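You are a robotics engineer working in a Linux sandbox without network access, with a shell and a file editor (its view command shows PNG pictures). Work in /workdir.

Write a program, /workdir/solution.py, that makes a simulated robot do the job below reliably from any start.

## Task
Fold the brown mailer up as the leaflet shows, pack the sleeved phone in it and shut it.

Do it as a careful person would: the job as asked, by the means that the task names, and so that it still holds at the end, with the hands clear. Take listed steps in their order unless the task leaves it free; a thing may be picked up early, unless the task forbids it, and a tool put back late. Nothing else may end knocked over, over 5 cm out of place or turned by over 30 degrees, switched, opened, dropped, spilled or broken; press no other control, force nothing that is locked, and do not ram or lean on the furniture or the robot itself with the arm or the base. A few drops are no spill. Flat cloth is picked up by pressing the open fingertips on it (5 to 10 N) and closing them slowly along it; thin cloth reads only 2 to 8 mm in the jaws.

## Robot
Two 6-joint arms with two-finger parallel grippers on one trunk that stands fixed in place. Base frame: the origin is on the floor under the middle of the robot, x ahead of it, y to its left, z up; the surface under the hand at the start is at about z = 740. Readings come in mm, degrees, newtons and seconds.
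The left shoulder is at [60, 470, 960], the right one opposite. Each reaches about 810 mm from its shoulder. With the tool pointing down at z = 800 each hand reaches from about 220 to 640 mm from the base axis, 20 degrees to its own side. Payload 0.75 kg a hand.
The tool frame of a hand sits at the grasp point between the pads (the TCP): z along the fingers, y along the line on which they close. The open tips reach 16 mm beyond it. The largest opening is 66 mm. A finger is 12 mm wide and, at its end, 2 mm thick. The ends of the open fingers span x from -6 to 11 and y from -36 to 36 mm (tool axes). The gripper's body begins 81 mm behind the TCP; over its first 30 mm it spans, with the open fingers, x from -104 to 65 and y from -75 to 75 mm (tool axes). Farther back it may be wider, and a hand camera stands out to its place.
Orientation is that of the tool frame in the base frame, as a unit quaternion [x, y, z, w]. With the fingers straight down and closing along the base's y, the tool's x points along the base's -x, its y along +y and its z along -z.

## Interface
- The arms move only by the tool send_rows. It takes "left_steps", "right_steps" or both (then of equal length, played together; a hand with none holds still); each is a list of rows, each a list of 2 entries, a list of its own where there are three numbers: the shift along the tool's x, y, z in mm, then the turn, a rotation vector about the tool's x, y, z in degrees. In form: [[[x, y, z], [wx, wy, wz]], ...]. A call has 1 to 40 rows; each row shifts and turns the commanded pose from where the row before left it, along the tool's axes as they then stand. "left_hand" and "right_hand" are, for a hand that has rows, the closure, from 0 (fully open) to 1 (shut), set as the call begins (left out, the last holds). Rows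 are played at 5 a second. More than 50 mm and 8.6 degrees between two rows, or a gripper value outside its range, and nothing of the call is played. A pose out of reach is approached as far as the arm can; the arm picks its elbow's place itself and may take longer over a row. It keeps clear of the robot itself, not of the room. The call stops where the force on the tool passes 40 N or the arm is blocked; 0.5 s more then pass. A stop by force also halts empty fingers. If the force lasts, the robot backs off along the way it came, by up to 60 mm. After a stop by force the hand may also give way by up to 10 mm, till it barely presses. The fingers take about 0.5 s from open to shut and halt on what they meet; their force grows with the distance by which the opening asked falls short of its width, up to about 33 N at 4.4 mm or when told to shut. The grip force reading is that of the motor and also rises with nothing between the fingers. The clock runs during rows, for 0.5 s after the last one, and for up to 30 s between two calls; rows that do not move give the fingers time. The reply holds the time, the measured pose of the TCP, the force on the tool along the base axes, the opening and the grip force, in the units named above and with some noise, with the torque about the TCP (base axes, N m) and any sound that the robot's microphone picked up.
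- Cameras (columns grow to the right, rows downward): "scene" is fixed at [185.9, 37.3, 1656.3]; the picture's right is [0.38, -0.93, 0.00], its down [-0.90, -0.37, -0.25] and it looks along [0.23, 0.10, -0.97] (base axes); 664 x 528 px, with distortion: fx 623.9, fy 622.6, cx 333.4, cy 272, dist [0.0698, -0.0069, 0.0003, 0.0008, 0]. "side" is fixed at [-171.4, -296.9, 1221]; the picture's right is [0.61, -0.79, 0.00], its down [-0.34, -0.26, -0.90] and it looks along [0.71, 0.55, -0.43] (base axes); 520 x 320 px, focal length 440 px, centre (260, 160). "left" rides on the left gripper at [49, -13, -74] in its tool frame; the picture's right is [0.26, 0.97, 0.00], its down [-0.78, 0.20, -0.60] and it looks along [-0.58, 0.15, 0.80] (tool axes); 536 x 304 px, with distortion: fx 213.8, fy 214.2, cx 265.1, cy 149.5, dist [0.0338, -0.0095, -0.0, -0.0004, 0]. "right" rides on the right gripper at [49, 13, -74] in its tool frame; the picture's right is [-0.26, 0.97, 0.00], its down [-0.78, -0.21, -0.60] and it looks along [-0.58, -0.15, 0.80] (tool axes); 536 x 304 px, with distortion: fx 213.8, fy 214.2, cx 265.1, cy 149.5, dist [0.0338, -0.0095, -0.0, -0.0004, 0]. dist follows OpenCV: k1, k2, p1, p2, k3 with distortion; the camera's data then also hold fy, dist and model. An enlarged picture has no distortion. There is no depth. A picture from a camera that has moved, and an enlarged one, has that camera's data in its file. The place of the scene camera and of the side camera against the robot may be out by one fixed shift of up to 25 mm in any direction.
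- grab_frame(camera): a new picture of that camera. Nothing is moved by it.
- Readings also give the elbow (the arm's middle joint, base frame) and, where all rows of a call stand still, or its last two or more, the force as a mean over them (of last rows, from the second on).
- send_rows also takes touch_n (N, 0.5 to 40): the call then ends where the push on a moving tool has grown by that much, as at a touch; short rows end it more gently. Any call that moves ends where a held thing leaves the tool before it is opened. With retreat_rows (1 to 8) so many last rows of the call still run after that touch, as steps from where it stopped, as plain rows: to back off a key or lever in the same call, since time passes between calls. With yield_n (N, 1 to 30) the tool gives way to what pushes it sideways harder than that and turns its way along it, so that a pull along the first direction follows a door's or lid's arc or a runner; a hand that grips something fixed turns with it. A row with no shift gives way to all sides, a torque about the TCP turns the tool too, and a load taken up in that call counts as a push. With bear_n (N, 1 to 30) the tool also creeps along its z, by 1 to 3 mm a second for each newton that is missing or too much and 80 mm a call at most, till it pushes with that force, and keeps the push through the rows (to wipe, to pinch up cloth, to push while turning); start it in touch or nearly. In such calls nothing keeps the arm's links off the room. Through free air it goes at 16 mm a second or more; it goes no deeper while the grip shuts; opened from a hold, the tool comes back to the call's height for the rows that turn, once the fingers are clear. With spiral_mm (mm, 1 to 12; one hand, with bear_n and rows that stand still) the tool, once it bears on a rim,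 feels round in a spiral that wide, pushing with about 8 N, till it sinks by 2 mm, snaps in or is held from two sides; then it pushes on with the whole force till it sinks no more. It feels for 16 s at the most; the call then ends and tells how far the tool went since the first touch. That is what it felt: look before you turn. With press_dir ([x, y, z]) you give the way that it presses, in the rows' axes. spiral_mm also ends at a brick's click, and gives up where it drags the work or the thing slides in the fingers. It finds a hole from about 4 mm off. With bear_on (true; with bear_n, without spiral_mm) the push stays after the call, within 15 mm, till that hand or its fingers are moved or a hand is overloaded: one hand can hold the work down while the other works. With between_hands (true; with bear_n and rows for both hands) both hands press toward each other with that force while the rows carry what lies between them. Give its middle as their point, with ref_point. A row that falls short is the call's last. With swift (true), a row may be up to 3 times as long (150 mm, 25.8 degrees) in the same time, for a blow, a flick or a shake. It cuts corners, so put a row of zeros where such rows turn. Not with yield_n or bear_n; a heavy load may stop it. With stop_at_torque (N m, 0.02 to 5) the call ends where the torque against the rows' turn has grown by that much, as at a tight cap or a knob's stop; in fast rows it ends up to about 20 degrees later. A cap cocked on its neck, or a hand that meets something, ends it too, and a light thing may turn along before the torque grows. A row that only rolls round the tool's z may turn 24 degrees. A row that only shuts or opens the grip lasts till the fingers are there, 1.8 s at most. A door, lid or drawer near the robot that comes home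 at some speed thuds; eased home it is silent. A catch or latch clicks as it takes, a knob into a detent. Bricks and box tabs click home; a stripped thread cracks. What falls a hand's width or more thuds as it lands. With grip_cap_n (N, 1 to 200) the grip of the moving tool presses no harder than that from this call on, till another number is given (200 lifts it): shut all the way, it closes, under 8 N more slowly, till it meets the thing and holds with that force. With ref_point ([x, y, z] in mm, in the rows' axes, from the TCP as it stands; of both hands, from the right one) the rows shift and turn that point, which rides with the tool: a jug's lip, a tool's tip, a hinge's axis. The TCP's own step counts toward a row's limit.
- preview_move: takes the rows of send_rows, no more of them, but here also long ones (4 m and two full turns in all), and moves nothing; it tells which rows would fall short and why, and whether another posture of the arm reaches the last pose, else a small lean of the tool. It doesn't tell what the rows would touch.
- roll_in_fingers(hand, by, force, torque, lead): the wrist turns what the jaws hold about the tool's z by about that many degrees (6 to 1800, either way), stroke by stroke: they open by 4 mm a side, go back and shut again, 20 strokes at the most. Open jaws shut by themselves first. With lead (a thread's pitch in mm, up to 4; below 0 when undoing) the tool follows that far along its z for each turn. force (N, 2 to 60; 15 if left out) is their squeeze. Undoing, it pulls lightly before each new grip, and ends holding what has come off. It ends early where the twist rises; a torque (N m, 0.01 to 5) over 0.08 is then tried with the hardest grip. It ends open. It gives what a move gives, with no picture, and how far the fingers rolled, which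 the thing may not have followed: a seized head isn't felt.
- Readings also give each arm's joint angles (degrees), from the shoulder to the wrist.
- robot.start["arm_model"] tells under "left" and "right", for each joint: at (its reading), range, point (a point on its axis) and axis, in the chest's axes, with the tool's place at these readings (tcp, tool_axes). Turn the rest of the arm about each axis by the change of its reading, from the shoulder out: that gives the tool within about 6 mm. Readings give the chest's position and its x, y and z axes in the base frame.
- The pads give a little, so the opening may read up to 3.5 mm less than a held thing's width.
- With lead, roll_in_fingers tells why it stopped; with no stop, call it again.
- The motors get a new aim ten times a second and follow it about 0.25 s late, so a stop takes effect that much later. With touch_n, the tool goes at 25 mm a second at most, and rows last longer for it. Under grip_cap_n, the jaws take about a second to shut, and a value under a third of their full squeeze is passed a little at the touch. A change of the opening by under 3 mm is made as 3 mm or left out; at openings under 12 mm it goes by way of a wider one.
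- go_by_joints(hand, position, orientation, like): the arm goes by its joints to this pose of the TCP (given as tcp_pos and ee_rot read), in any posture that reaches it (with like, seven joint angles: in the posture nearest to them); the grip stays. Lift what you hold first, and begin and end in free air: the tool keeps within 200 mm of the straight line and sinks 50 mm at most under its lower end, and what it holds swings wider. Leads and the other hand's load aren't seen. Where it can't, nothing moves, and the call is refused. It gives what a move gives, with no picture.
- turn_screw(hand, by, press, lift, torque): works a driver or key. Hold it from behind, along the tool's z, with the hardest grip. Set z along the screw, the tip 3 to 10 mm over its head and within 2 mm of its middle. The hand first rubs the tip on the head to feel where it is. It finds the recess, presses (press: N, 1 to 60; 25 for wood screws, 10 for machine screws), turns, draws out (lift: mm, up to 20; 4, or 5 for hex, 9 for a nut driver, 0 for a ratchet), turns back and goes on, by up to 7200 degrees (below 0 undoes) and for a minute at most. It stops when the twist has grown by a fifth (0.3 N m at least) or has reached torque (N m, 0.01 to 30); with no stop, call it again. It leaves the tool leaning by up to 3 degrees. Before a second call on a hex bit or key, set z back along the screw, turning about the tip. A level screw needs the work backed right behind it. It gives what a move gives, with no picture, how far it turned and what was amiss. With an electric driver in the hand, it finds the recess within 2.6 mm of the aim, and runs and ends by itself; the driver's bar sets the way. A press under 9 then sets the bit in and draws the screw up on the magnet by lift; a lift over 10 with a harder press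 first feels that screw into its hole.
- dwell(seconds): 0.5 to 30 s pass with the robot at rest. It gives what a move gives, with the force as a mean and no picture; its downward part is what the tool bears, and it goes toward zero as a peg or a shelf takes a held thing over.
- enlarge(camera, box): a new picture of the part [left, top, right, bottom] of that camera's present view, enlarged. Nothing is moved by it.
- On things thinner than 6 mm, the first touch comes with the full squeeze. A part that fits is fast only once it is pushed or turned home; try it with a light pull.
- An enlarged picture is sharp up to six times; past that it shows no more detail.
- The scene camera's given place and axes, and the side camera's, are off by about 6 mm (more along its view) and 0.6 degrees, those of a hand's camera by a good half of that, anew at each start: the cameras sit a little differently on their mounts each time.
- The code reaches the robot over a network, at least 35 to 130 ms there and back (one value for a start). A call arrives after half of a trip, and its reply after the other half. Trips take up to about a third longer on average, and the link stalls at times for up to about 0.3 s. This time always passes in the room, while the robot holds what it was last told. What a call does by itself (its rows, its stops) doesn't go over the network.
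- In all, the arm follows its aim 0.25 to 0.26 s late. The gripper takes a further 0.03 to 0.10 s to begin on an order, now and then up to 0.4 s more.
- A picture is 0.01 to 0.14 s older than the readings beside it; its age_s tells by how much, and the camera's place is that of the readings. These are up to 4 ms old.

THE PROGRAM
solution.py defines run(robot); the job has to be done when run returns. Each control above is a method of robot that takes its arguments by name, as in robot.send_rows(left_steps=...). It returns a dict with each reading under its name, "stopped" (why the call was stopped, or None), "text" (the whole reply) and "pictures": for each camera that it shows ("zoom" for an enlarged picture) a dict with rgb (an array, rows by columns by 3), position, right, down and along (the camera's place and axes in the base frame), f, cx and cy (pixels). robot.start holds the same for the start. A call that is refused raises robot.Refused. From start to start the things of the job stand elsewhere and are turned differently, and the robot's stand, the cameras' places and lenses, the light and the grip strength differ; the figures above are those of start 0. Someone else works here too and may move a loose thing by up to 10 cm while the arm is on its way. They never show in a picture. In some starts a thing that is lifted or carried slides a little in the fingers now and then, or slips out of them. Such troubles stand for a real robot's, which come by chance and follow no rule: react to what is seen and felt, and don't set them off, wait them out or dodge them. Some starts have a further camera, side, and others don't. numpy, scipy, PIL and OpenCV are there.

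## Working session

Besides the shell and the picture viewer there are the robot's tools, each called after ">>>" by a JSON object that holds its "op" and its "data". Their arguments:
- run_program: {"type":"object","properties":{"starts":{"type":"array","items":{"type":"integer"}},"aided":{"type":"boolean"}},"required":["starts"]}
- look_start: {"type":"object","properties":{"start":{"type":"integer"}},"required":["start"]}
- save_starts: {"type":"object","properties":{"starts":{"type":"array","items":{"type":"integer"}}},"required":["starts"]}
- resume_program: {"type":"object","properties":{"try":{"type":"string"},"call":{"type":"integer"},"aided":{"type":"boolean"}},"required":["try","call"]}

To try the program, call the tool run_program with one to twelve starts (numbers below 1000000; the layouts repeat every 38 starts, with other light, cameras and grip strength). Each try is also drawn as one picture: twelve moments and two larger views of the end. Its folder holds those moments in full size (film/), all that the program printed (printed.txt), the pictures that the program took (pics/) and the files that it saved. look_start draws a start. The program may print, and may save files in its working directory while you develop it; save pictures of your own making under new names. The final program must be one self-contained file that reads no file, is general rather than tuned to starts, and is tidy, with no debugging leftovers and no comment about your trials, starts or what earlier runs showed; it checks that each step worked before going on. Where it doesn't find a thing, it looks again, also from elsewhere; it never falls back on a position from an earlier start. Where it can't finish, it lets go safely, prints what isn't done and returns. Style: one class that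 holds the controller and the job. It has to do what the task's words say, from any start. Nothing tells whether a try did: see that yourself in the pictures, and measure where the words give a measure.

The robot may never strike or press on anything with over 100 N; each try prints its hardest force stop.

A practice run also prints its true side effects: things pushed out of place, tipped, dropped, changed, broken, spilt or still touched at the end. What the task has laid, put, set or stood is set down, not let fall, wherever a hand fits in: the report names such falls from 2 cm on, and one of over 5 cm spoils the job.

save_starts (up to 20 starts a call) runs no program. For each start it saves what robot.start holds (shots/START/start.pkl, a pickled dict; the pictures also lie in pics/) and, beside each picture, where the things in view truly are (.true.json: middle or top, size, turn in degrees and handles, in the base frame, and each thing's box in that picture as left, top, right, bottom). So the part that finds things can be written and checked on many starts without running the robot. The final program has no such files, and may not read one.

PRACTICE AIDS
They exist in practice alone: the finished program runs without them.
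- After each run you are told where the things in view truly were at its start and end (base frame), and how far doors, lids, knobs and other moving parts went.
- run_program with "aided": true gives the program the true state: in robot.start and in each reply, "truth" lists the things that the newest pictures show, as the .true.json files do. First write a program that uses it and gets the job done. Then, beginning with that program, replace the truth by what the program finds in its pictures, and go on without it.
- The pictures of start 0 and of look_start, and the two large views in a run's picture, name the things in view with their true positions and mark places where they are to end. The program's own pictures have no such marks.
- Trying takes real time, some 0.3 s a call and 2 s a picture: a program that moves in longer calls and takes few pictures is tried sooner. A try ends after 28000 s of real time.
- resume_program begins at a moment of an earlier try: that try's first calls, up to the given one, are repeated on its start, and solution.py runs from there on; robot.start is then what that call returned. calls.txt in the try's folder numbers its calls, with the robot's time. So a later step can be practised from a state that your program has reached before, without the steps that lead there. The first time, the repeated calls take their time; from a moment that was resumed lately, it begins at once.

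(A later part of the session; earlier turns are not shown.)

```bash
cd /workdir; cat src/b_vision.py; cat src/z_tail.py
```

```text
# ---------------------------------------------------------------- pictures

# Hues as the logarithms of red and of blue over green.
HUES = {'grey': (0, -.03), 'table': (-.19, -.14), 'card': (.21, -.32), 'paper': (.06, -.15), 'tray': (-.18, .24),
        'sleeve': (.27, -.02), 'phone': (.6, -.08), 'label': (.08, -.6), 'other': (-.5, .55)}
KIND = {name: index for index, name in enumerate(HUES)}
PHONE_KINDS = ('sleeve', 'phone', 'label')


def camera_frame(picture):
    u, _, v = np.linalg.svd(np.c_[picture['right'], picture['down'], picture['along']])
    return pose(picture['position'], u @ v)


def make_view(picture, frame):
    """A picture with its camera, balanced in colour by the table, and what each pixel shows."""
    rgb = cv2.GaussianBlur(picture['rgb'].astype(np.float32), (0, 0), .7) + 4
    hue = np.log(rgb[..., ::2] / rgb[..., 1:2])
    table = (norm(hue - HUES['table'], axis=2) < .13) & (rgb[..., 1] > 40)
    if table.mean() > .02:
        cast = (np.median(hue[table], axis=0) - HUES['table']).astype(np.float32)
        hue -= cast
        rgb[..., ::2] /= np.exp(cast)
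    kinds = np.argmin([((hue - np.float32(known)) ** 2).sum(2) for known in HUES.values()], axis=0).astype(np.uint8)
    bright = np.median(rgb[table, 1]) if table.any() else 120
    kinds[(rgb.max(2) < 25) | (kinds == KIND['paper']) & (rgb[..., 1] < .75 * bright)] = KIND['grey']
    return SimpleNamespace(rgb=rgb, kinds=kinds, bright=bright, frame=frame, centre=np.array([picture['cx'], picture['cy']]) - .5,
                           focal=np.array([picture['f'], picture.get('fy', picture['f'])]),
                           dist=picture.get('dist', np.zeros(5)))


def project(view, points, frame=None):
    """Pixels of points; those that the lens cannot see land far outside the picture."""
    local = apply(inv(view.frame if frame is None else frame), points)
    seen = norm(local[..., :2], axis=-1) < 1.6 * local[..., 2]
    x, y = np.moveaxis(local[..., :2] / np.where(seen, local[..., 2], 1e9)[..., None], -1, 0)
    k1, k2, p1, p2, k3 = view.dist
    r = x * x + y * y
    bent = np.stack([x * k + 2 * p1 * x * y + p2 * (r + 2 * x * x), y * k + p1 * (r + 2 * y * y) + 2 * p2 * x * y], -1)
    return np.where(seen[..., None], bent * view.focal + view.centre, -1000)


def sample(image, pixels, smooth=True):
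    return cv2.remap(image, pixels.astype(np.float32), None, cv2.INTER_LINEAR if smooth else cv2.INTER_NEAREST)


def table_map(view, xs, ys):
    """What a view shows at a grid of places on the table."""
    x, y = np.meshgrid(xs, ys, indexing='ij')
    return sample(view.kinds, project(view, np.stack([x, y, 0 * x + TABLE], -1)), smooth=False)


def worth(kinds):
    """For each kind of pixel, whether it speaks for a thing of some kinds or against it."""
    return np.array([1 if name in kinds else 0 if name in ('grey', 'paper') else -1 for name in HUES], np.float32)


def search(views, solids, kinds, guess, reach, turns, cell):
    """The pose near a guess at which some solids best cover the pixels of their kinds, and how well they do."""
    def shadows(view, turn):
        eye, frame = view.frame[:3, 3], guess @ pose(turn=rot(z=turn))
        placed = [apply(frame, solid) - eye for solid in solids]
        return [eye[:2] - guess[:2, 3] + p[:, :2] * (TABLE - eye[2]) / p[:, 2:] for p in placed]

    size = math.ceil((max(norm(np.vstack(shadows(view, turn)), axis=1).max()
                          for view in views for turn in turns[::4]) + 20) / cell)
    offsets = np.arange(-size - reach // cell, size + reach // cell + 1) * cell
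    maps = [worth(kinds)[table_map(view, guess[0, 3] + offsets, guess[1, 3] + offsets)] for view in views]
    band = cv2.getStructuringElement(cv2.MORPH_ELLIPSE, (2 * (12 // cell) + 1,) * 2)
    best = (-1, guess)
    for turn in turns:
        scores = []
        for view, seen in zip(views, maps):
            cover = np.zeros((2 * size + 1,) * 2, np.float32)
            for shadow in shadows(view, turn):
                cv2.fillConvexPoly(cover, cv2.convexHull(np.int32((shadow[:, ::-1] / cell + size) * 16)), 1, shift=4)
            wide = cv2.dilate(cover, band)
            scores.append(cv2.matchTemplate(seen, 2 * cover - wide, cv2.TM_CCORR) / wide.sum())
        i, j = np.unravel_index(np.argmax(sum(scores)), scores[0].shape)
        total = sum(score[i, j] for score in scores)
        if total > best[0]:
            best = total, on_table(guess[0, 3] + offsets[size + i], guess[1, 3] + offsets[size + j], yaw_of(guess) + turn)
    return best[1], best[0]


def block(half_x, half_y, bottom, top):
    return np.array([(x, y, z) for x in (-half_x, half_x) for y in (-half_y, half_y) for z in (bottom, top)], float)


TRAY = block(65, 95, 0, 11)
PHONE = block(28, 63, 4, 28)


def mailer_solids(angles):
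    frames = panel_frames(np.eye(4), angles)
    return [apply(frames[name], [(x, y, MID) for x, y in panel[3]]) for name, panel in PANELS.items()]


def blank_map():
    """The number of the panel at every half millimetre of the flat blank, 0 beside it."""
    image = np.zeros((760, 880), np.uint8)
    for number, panel in enumerate(PANELS.values(), 1):
        cv2.fillPoly(image, [np.int32((np.array(panel[3]) + BLANK_CORNER) * 32)], number, shift=4)
    return image


def rim_samples():
    """Points along the outlines of the panels: their panel, their place and their outward normal."""
    samples = []
    for index, panel in enumerate(PANELS.values()):
        corners = np.array([(x, y, 0.) for x, y in panel[3]])
        following = np.roll(corners, -1, axis=0)
        up = np.array([0, 0, np.sign(np.cross(corners, following)[:, 2].sum())])
        for a, b in zip(corners, following):
            count = round(norm(b - a) / 5)
            samples += [(index, a + (b - a) * (i + .5) / count, np.cross(b - a, up) / norm(b - a)) for i in range(count)]
    return [np.array(column) for column in zip(*samples)]


BLANK_CORNER = np.array([220, 120])
BLANK = blank_map()
RIM_PANEL, RIM_POINT, RIM_NORMAL = rim_samples()


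def sight(view, box):
    """The camera's frame, turned so that the flat blank best covers the card in its picture."""
    inside = np.uint8(BLANK[::16, ::16] > 0)
    rows, columns = np.nonzero(cv2.dilate(inside, np.ones((5, 5), np.uint8)))
    points = apply(box, np.c_[np.c_[columns, rows] * 8 - BLANK_CORNER, 0 * rows])[None]
    signs, seen = 2. * inside[rows, columns] - 1, worth(('card',))[view.kinds]
    turns = itertools.product(range(-14, 15, 2), range(-14, 15, 2), range(-6, 7, 3))
    return max((view.frame @ pose(turn=rot(*turn)) for turn in turns),
               key=lambda frame: sample(seen, project(view, points, frame), smooth=False)[0] @ signs)


def frame_stack(box, angles):
    return np.array(list(panel_frames(box, angles).values()))


def carried(frames, points):
    return np.einsum('nij,nj->ni', frames[:, :3, :3], points) + frames[:, :3, 3]


def hit(number, frame, eye, rays, face):
    """How far along each ray from the eye a panel lies; infinite for the rays that pass it."""
    start, ways = (eye - frame[:3, 3]) @ frame[:3, :3], rays @ frame[:3, :3]
    far = (face - start[2]) / (ways[:, 2] + 1e-9)
    x, y = (np.clip((start[i] + BLANK_CORNER[i] + far * ways[:, i]) * 2 + .5, 0, BLANK.shape[1 - i] - 1).astype(int) for i in (0, 1))
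    return np.where((BLANK[y, x] == number) & (far > 0), far, np.inf)


def first_hit(frames, eye, rays):
    return np.min([hit(number, frame, eye, rays, face) for number, frame in enumerate(frames, 1) for face in (0, CARD)], axis=0)


def judge(view, middle):
    """A function that tells how badly some panel frames explain a view: by card in the wrong
    place, and by changes of shade within a panel."""
    eye = view.frame[:3, 3]
    grid = np.mgrid[-230:231:5, -230:231:5].reshape(2, -1).T
    points = middle + grid @ np.linalg.svd([middle - eye])[2][1:]
    pixels = project(view, points)[None]
    kinds, red = sample(view.kinds, pixels, smooth=False)[0], sample(view.rgb, pixels)[0, :, 0]
    backdrop = np.isin(kinds, (KIND['grey'], KIND['paper'])) & (red > .55 * view.bright)
    plain = np.isin(kinds, (KIND['card'], KIND['table'], KIND['tray'])) | backdrop
    rays, card, shade = points[plain] - eye, kinds[plain] == KIND['card'], np.log(red[plain] + 8)
    known = {}

    def cost(frames):
        depths = [np.full(len(rays), 1e9)]
        for number, frame in enumerate(frames, 1):
            if number not in known or (known[number][0] != frame).any():
                known[number] = frame, hit(number, frame, eye, rays, MID)
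            depths.append(known[number][1])
        panel = np.argmin(depths, axis=0)
        both = card & (panel > 0)
        means = np.bincount(panel[both], shade[both]) / np.bincount(panel[both]).clip(1)
        return (card != (panel > 0)).sum() + np.minimum(((shade[both] - means[panel[both]]) / .5) ** 2, .7).sum()

    return cost


def bend_to_match(views, box, angles, creases):
    """The pose of the mailer, and the angles of some creases, that explain the views best."""
    judges = [judge(view, apply(box, BLANK_MIDDLE + (0, 0, 40))) for view in views]

    def state(x):
        return box @ pose((x[0], x[1], 0), rot(z=x[2] / 2)), {**angles, **dict(zip(creases, x[3:]))}

    def cost(x):
        frames = frame_stack(*state(x))
        return sum(one(frames) for one in judges) + .05 * abs(x - old).sum()

    old = np.array([0, 0, 0] + [angles[name] for name in creases], float)
    grid = np.linspace(0, 90, (1, 19, 10, 6)[len(creases)])
    best = min([old] + [np.r_[0, 0, 0, shape] for shape in itertools.product(grid, repeat=len(creases))], key=cost)
    least, moves = cost(best), np.eye(len(old))
    moves = np.vstack([moves, moves[3:-1] - moves[4:]])
    for size in (12, 6, 6, 3, 3):
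        for move in np.vstack([moves, -moves]) * size:
            while (trial := cost(best + move)) < least:
                best, least = best + move, trial
    return state(best)


def contour(view, frame, frames):
    """The edges of the mailer that stand out in a view: for each sample its panel, its place on the
    panel, its pixel, the way out across it, and whether more card lies behind it."""
    eye, own = frame[:3, 3], frames[RIM_PANEL]
    local = np.einsum('nji,nj->ni', own[:, :3, :3], eye - own[:, :3, 3]) - RIM_POINT
    above = local[:, 2] > MID
    points = RIM_POINT + np.outer(above != ((local * RIM_NORMAL).sum(1) > 0), (0, 0, CARD))
    places = carried(own, points)
    rays, along = places - eye, carried(own, points + np.cross(RIM_NORMAL, (0, 0, 1))) - places
    out = np.cross(rays, along)
    out *= (np.sign((out * (places - carried(own, RIM_POINT - 3 * RIM_NORMAL + (0, 0, MID)))).sum(1)) / norm(out, axis=1))[:, None]
    distance = norm(rays, axis=1)
    gap = np.min([(first_hit(frames, eye, rays + out * mm) - 1) * distance for mm in (1, 4.5)], axis=0)
    pixels = project(view, places, frame)
    tangent = project(view, places + along, frame) - pixels
    across = np.c_[tangent[:, 1], -tangent[:, 0]] / (norm(tangent, axis=1, keepdims=True) + 1e-9)
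    across *= np.sign((across * (project(view, places + out, frame) - pixels)).sum(1))[:, None]
    keep = (gap > 5) & (pixels > 3).all(1) & (pixels < np.array(view.kinds.shape[::-1]) - 4).all(1)
    return RIM_PANEL[keep], points[keep], pixels[keep], across[keep], np.isfinite(gap[keep])


def edge_offsets(view, pixels, across, inner, reach):
    """How far across each expected edge the picture has one, in pixels, and how clearly."""
    ticks = np.arange(-reach - 3, reach + 3.1, .5)
    spots = pixels[:, None] + across[:, None] * ticks[:, None]
    rgb, kinds = sample(view.rgb, spots), sample(view.kinds, spots, smooth=False)
    red, light = rgb[..., 0] - rgb[..., 1], rgb.sum(2)
    level = light[:, 4:-8] + light[:, 8:-4] + 60
    outline = (red[:, 4:-8] - red[:, 8:-4]) / level * 25 * (kinds[:, 12:] == KIND['table'])
    shading = abs(light[:, 4:-8] - light[:, 8:-4]) / level * 6 * (kinds[:, 12:] == KIND['card'])
    strength = np.where(inner[:, None], shading, outline) * (kinds[:, :-12] == KIND['card'])
    ticks, rows = ticks[6:-6], np.arange(len(pixels))
    peak = np.clip(np.argmax(strength / (1 + (ticks / reach) ** 2), axis=1), 1, len(ticks) - 2)
    before, at, after = (strength[rows, peak + i] for i in (-1, 0, 1))
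    fine = np.clip((before - after) / np.minimum(before - 2 * at + after, -1e-6), -1, 1) / 4
    open_to_view = np.isin(kinds[:, [0, -1]], (KIND['card'], KIND['table'])).all(1)
    return ticks[peak] + fine, np.clip(2 * at - .3, 0, 1), open_to_view


def fit(views, box, angles, slack, reaches):
    """Move the mailer, its creases and the cameras till the model's edges lie on those in the views. The slack
    tells how far 'box' and 'camera' (mm, degrees) and each named crease may be off. Gives the box,
    the angles, the cameras' frames and the share of the unhidden outline that was found in place."""
    creases = [name for name in slack if name in PANELS]
    sigma = np.r_[np.array(slack['box'])[[0, 0, 1]], [slack[name] for name in creases],
                  np.tile(np.repeat(slack['camera'], 3), len(views))]

    def state(x):
        moves = x[3 + len(creases):].reshape(-1, 6)
        return (box @ pose((x[0], x[1], 0), rot(z=x[2])),
                {**angles, **{name: angles[name] + change for name, change in zip(creases, x[3:])}},
                [view.frame @ pose(move[:3], rot(*move[3:])) for view, move in zip(views, moves)])

    def misses(x):
        *shape, cameras = state(x)
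        frames = frame_stack(*shape)
        return np.concatenate([((project(view, carried(frames[panels], points), camera) - targets) * across).sum(1)
                               for view, camera, (panels, points, targets, across, *_) in zip(views, cameras, edges)])

    x = np.zeros(len(sigma))
    for reach in reaches:
        *shape, cameras = state(x)
        edges = []
        for view, camera in zip(views, cameras):
            panels, points, pixels, across, inner = contour(view, camera, frame_stack(*shape))
            offsets, clear, shown = edge_offsets(view, pixels, across, inner, reach) if len(panels) else (inner,) * 3
            edges.append((panels, points, pixels + across * offsets[:, None], across, clear, inner, shown & ~inner))
        clear, inner, outline = (np.concatenate([edge[i] for edge in edges]) for i in (4, 5, 6))
        miss = misses(x)
        slopes = np.array([(misses(x + step) - miss) / .01 for step in np.eye(len(x)) * .01]).T
        change = np.zeros(len(x))
        for _ in range(5):
            weights = clear * np.where(inner, .3, 1) / (1 + ((miss + slopes @ change) * 4 / reach) ** 2) / reach
            change = -np.linalg.solve(slopes.T @ (slopes * weights[:, None]) + np.diag(sigma ** -2.),
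                                      slopes.T @ (weights * miss) + x / sigma ** 2)
        x += change
    return (*state(x), ((abs(misses(x)) < 1.2) & (clear > .2) & outline).sum() / max(120, outline.sum()))


def run(robot):
    MailerJob(robot).run()
```

```bash
cd /workdir; ls; wc src/*.py dev/*.py; cat dev/dj.py
```

```text
dev
leaf.png
m0.png
m1.png
m2.png
montage.py
ortho.png
pics
runs
shots
solution.py
src
start0
v.png
v2.png
view
   261   1528  10758 src/a_base.py
   285   2038  15017 src/b_vision.py
   197   1090   9795 src/c_motion.py
   170   1163   9908 src/d_look.py
   371   2541  20500 src/e_ops.py
   150    912   7619 src/f_lid.py
   220    946   9658 src/g_job.py
     4      3     45 src/z_tail.py
    82    335   5001 dev/arm.py
    43    138   2358 dev/cal.py
    45    182   2935 dev/chk.py
   128    528   7876 dev/core.py
   107    511   7632 dev/dj.py
    72    285   4727 dev/dry.py
     9     25    315 dev/ed.py
    21     52   1383 dev/exp14.py
    14     38    753 dev/exp15_survey.py
    26     90   1840 dev/exp19.py
    22     68   1451 dev/exp23.py
    20     61   1266 dev/exp25.py
    17     63    914 dev/geom.py
  1654  10218  83255 dev/job.py
    14     69    933 dev/lat.py
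    86    271   4392 dev/lib.py
    24    102   1618 dev/lk.py
    38    101   2380 dev/model.py
    23     98   1366 dev/opt.py
    15     69   1057 dev/plot.py
    42    131   2788 dev/pnp.py
     4     27    386 dev/sheet.py
     8     40    545 dev/t1.py
    12     45    558 dev/t10.py
     6     22    321 dev/t2.py
    24    112   1655 dev/t3.py
    54    261   3213 dev/t4.py
    11     38    724 dev/t5.py
    17    100   1043 dev/t6.py
     8     19    319 dev/t7.py
    12     58    707 dev/t8.py
     8     32    414 dev/t9.py
    27     65   1254 dev/t_c.py
    18     52   1161 dev/t_col.py
    13     45   1072 dev/t_find.py
     7     20    319 dev/t_fk.py
    19     95   1261 dev/t_fr.py
     8     43    536 dev/t_fr2.py
    21     87   1141 dev/t_fr3.py
    14     52    874 dev/t_g.py
    13     43    620 dev/t_h.py
    23     64   1111 dev/t_id.py
    10     21    494 dev/t_lay.py
    18     46    882 dev/t_out.py
     8     24    438 dev/t_v.py
  4523  25067 240588 total
"""dev wrapper round the assembled job"""
import glob,json,pickle,numpy as np
src=''.join(open(f).read() for f in sorted(glob.glob('/workdir/src/[a-y]_*.py'))); open('/workdir/dev/job.py','w').write(src)
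from job import *
np.set_printoptions(precision=1,suppress=True,linewidth=220)
NM={'front wall':'front','back wall':'back','lid':'lid','tuck flap':'tuck'}
for h in HANDS: NM.update({f'{h} {a}':f'{h} {b}' for a,b in {'outer wall':'outer','wall top':'top','inner wall':'inner','front ear':'front ear','back ear':'back ear','lid wing':'wing'}.items()})
SH=lambda n:''.join(w[0].upper() if w in HANDS else w[0]+'e' if w in('front','back') and 'ear' in n else '' if w=='ear' else w for w in n.split())
def fit_truth(T):
    A=[];B=[]
    if 'brown mailer' not in T: return None
    A.append((0,0)); B.append(T['brown mailer']['centre'][:2]); y0=T['brown mailer']['yaw']
    for k,p in (('front wall',(0,-54)),('back wall',(0,54)),('left outer wall',(-93.2,0)),('right outer wall',(93.2,0))):
        if 'brown mailer '+k in T: A.append(p); B.append(T['brown mailer '+k]['pivot'][:2])
    A=np.c_[np.array(A,float),np.zeros(len(A))]; B=np.array(B)
    x=least_squares(lambda x:np.r_[(apply(on_table(*x),A)[:,:2]-B).ravel(),x[2]-y0],[*B[0],y0]).x
    return on_table(*x)
class Spy:
    def __init__(s,r): s.r=r; s.n=0
    def __getattr__(s,n):
        f=getattr(s.r,n)
        if not callable(f) or n=='Refused': return f
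        def g(**k):
            s.n+=1; r=f(**k)
            if 'out of reach' in r.get('text',''): print('SHORT',[l[:300] for l in r['text'].split('\n') if 'reach' in l])
            if r.get('stopped'): print('STOP',r['stopped'][:70])
            if r.get("heard"): print("HEARD",r["heard"])
            return r
        return g
class Dev(MailerJob):
    quiet=False; eps=1.2; tags=()
    def truth(s,*cams):
        T={}
        for c in cams:
            for t in s.robot.grab_frame(camera=c).get('truth',[]): T[t['name']]=t
        return T,{NM[k[13:]]:t['now'] for k,t in T.items() if k[13:] in NM}
    def dbg(s,tag,hand=None,cams=None):
        if s.quiet is True: return
        loud=s.quiet!=2 or tag in s.tags
        T,a=({},{}) if not loud else s.truth(*(cams or ([hand] if hand else ['scene']))); m=T.get('brown mailer',{}); o=''
        if hand:
            Mi=inv(s.box); w=s.reply[hand+'_opening']; c=s.contact[hand]; c=np.array([c[0],np.sign(c[1])*w/2,c[2]])
            o=f"pt {apply(Mi@s.where(hand),c)} err {apply(Mi@s.where(hand),TIP)-apply(Mi@s.wanted(hand),TIP)} w {w} g {s.reply[hand+'_gripper_force']} F {s.reply[hand+'_ft_force']@s.box[:3,:3]} oF {s.reply[OTHER[hand]+'_ft_force']@s.box[:3,:3]}"
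        last=getattr(s,'_a',{}); (print if loud else s.trace)(tag,o,{SH(k):v for k,v in a.items() if abs(v-last.get(k,0))>s.eps},*([m['centre'],m['yaw'],m['tilt']] if m else [])); s._a={**last,**{k:v for k,v in a.items() if abs(v-last.get(k,0))>s.eps}}
    def trace(s,*a): print(s.robot.n,*a,file=open('trace.txt','a'))
    def __init__(s,robot): super().__init__(Spy(robot)); s.robot.n=0
    def play(s,h,path,*a,**k):
        super().play(h,path,*a,**k)
        if not isinstance(s.robot.r,type): open('log.txt','a').write(' '.join(f'{v:.3f}' for v in np.r_[SIDE[h],s.goal[h],s.heading[h],s.force[h],s.joints(h)-s.goal[h],s.reply[h+'_ft_force'],getattr(s,'bias',{h:np.zeros(6)})[h]])+'\n')
    def note(s,*a):
        if a[0]=='STEP': s.trace(*a)
        if a[0]!='shot' or a[2]<.45: print(*[round(float(v),2) if isinstance(v,(float,np.floating)) else v for v in a])
    def take(s,n,r,k):
        v=super().take(n,r,k); s.__dict__.setdefault('T',{}).update({t['name']:t for t in r.get('truth',[])}); s.__dict__.setdefault('P',{})[n]=(r['pictures'][k],v.frame); return v
    def look(s,*creases):
        s.T={}; P=s.P={}; old=(s.box,dict(s.angle)); s.nlook=getattr(s,'nlook',0)+1
        try: super().look(*creases)
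        finally:
            a={NM[k[13:]]:t['now'] for k,t in s.T.items() if k[13:] in NM}; b=fit_truth(s.T)
            if b is not None: b=getattr(s,'gauge',np.eye(4))@b
            pickle.dump(dict(pics=P,old=old,creases=creases,box=s.box if b is None else b,angle={**s.angle,**a},fresh=list(a),T=s.T),open(f'look{s.nlook:02}.pk','wb'))
            print(f'LOOK{s.nlook} {s.share:.2f}',s.box[:2,3].round(),round(yaw_of(s.box),1),'' if b is None else f'e{apply(inv(b),s.box[:3,3])[:2]} {wrap(yaw_of(s.box)-yaw_of(b)):.1f}',
              ' '.join(f"{SH(k)} {v:.0f}"+(f'/{a[k]:.0f}' if k in a else '') for k,v in s.angle.items() if k in creases or abs(v-old[1][k])>3 or abs(v-a.get(k,v))>5))
    def check_still(s):
        try: super().check_still()
        finally:
            if s.still>10: print('still',s.still)
    def find_thing(s,name,so,k,h):
        s.T={}; f=super().find_thing(name,so,k,h); t=s.T.get('sleeved phone' if name=='phone' else 'blue parts tray')
        if t and h: print('  true',(f[:2,3]-apply(s.gauge,t['centre'])[:2]),round(wrap(2*(yaw_of(f)-t['yaw']))/2))
        return f
    def adjust(s,scene):
        super().adjust(scene); b=fit_truth(getattr(s,'T',{}))
        if b is not None: s.gauge=s.box@inv(b); print('GAUGE',s.box[:2,3]-b[:2,3],round(yaw_of(s.gauge),2))
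    def dump(s,name='state',loud=True):
        pickle.dump({a:v for a,v in s.__dict__.items() if a not in('robot','reply','P','overview')}|{'ncall':s.robot.n+1},open(name+'.pkl','wb')); s.robot.dwell(seconds=.5); (print if loud else s.trace)('DUMP',name,s.robot.n)
    def load(s,run,name='state',call=0):
        s.__dict__.update(pickle.load(open(glob.glob(f'/workdir/runs/{run}*/{name}.pkl')[0],'rb')))
        s.robot.n=s.ncall; s.depth_=0
        s.quiet=False; s.robot.start=pickle.load(open('/workdir/shots/0/start.pkl','rb'))
        s.robot.start['pictures']['scene']=json.load(open(glob.glob(f'/workdir/runs/{run}*/pics/000_scene.json')[0])) if 'scene0' not in s.__dict__ else s.scene0
        s.scene0=s.robot.start['pictures']['scene']; s.view('scene')
    def snap(s,hand,name,box=(150,60,390,240)):
        cv2.imwrite(name+'.png',s.robot.enlarge(camera=hand,box=list(box))['pictures']['zoom']['rgb'][...,::-1])
    def tipsnap(s,hand,point,half=16):
        pic=s.robot.start['pictures'][hand]; x,y,d=apply(inv(s.mount[hand]),point); m=np.array([pic['cx'],pic['cy']])+pic['f']*np.array([x,y])/d; h=pic['f']*half/d*np.array([1,.75])
        im=s.robot.enlarge(camera=hand,box=np.r_[m-h,m+h].astype(int).tolist())['pictures']['zoom']['rgb'][...,::-1]
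        s.__dict__.setdefault('ims',[]).append(cv2.resize(im,(400,300),interpolation=cv2.INTER_AREA))
    def sheet(s,name='sheet',n=4):
        ims=s.ims+[s.ims[0]*0]*(-len(s.ims)%n); cv2.imwrite(name+'.png',np.vstack([np.hstack(ims[i:i+n]) for i in range(0,len(ims),n)])); s.ims=[]
    def attempt(s,what,done,*a):
        was=done(); s.depth_=getattr(s,'depth_',0)+1
        try: super().attempt(what,done,*a)
        finally: s.depth_-=1
        if not was and not s.depth_: s.dump(what.replace(' ','_'),False)
    def stages(s,*names):
        try:
            for n in names: getattr(s,n)(); s.dump(n)
        except (Trouble,s.robot.Refused) as t: print('NOT DONE',t); s.dump('fail')
    ALL=('prepare','raise_walls','fold_ears','fold_sides','pack_phone','shut_lid','return_tray')
    def main(s,first='prepare',tags=()):
        import sys,time
        s.quiet=2; s.tags=tags; t=time.time(); sys.stdout=open('out.txt','w',buffering=1)
        try: s.stages(*s.ALL[s.ALL.index(first):])
        finally:
            sys.stdout=sys.__stdout__; L=open('out.txt').read().split('\n')
            print([l for l in L if l.startswith('NOT') or l.startswith('STEP') and l[-1]!='0'],round(time.time()-t))
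```

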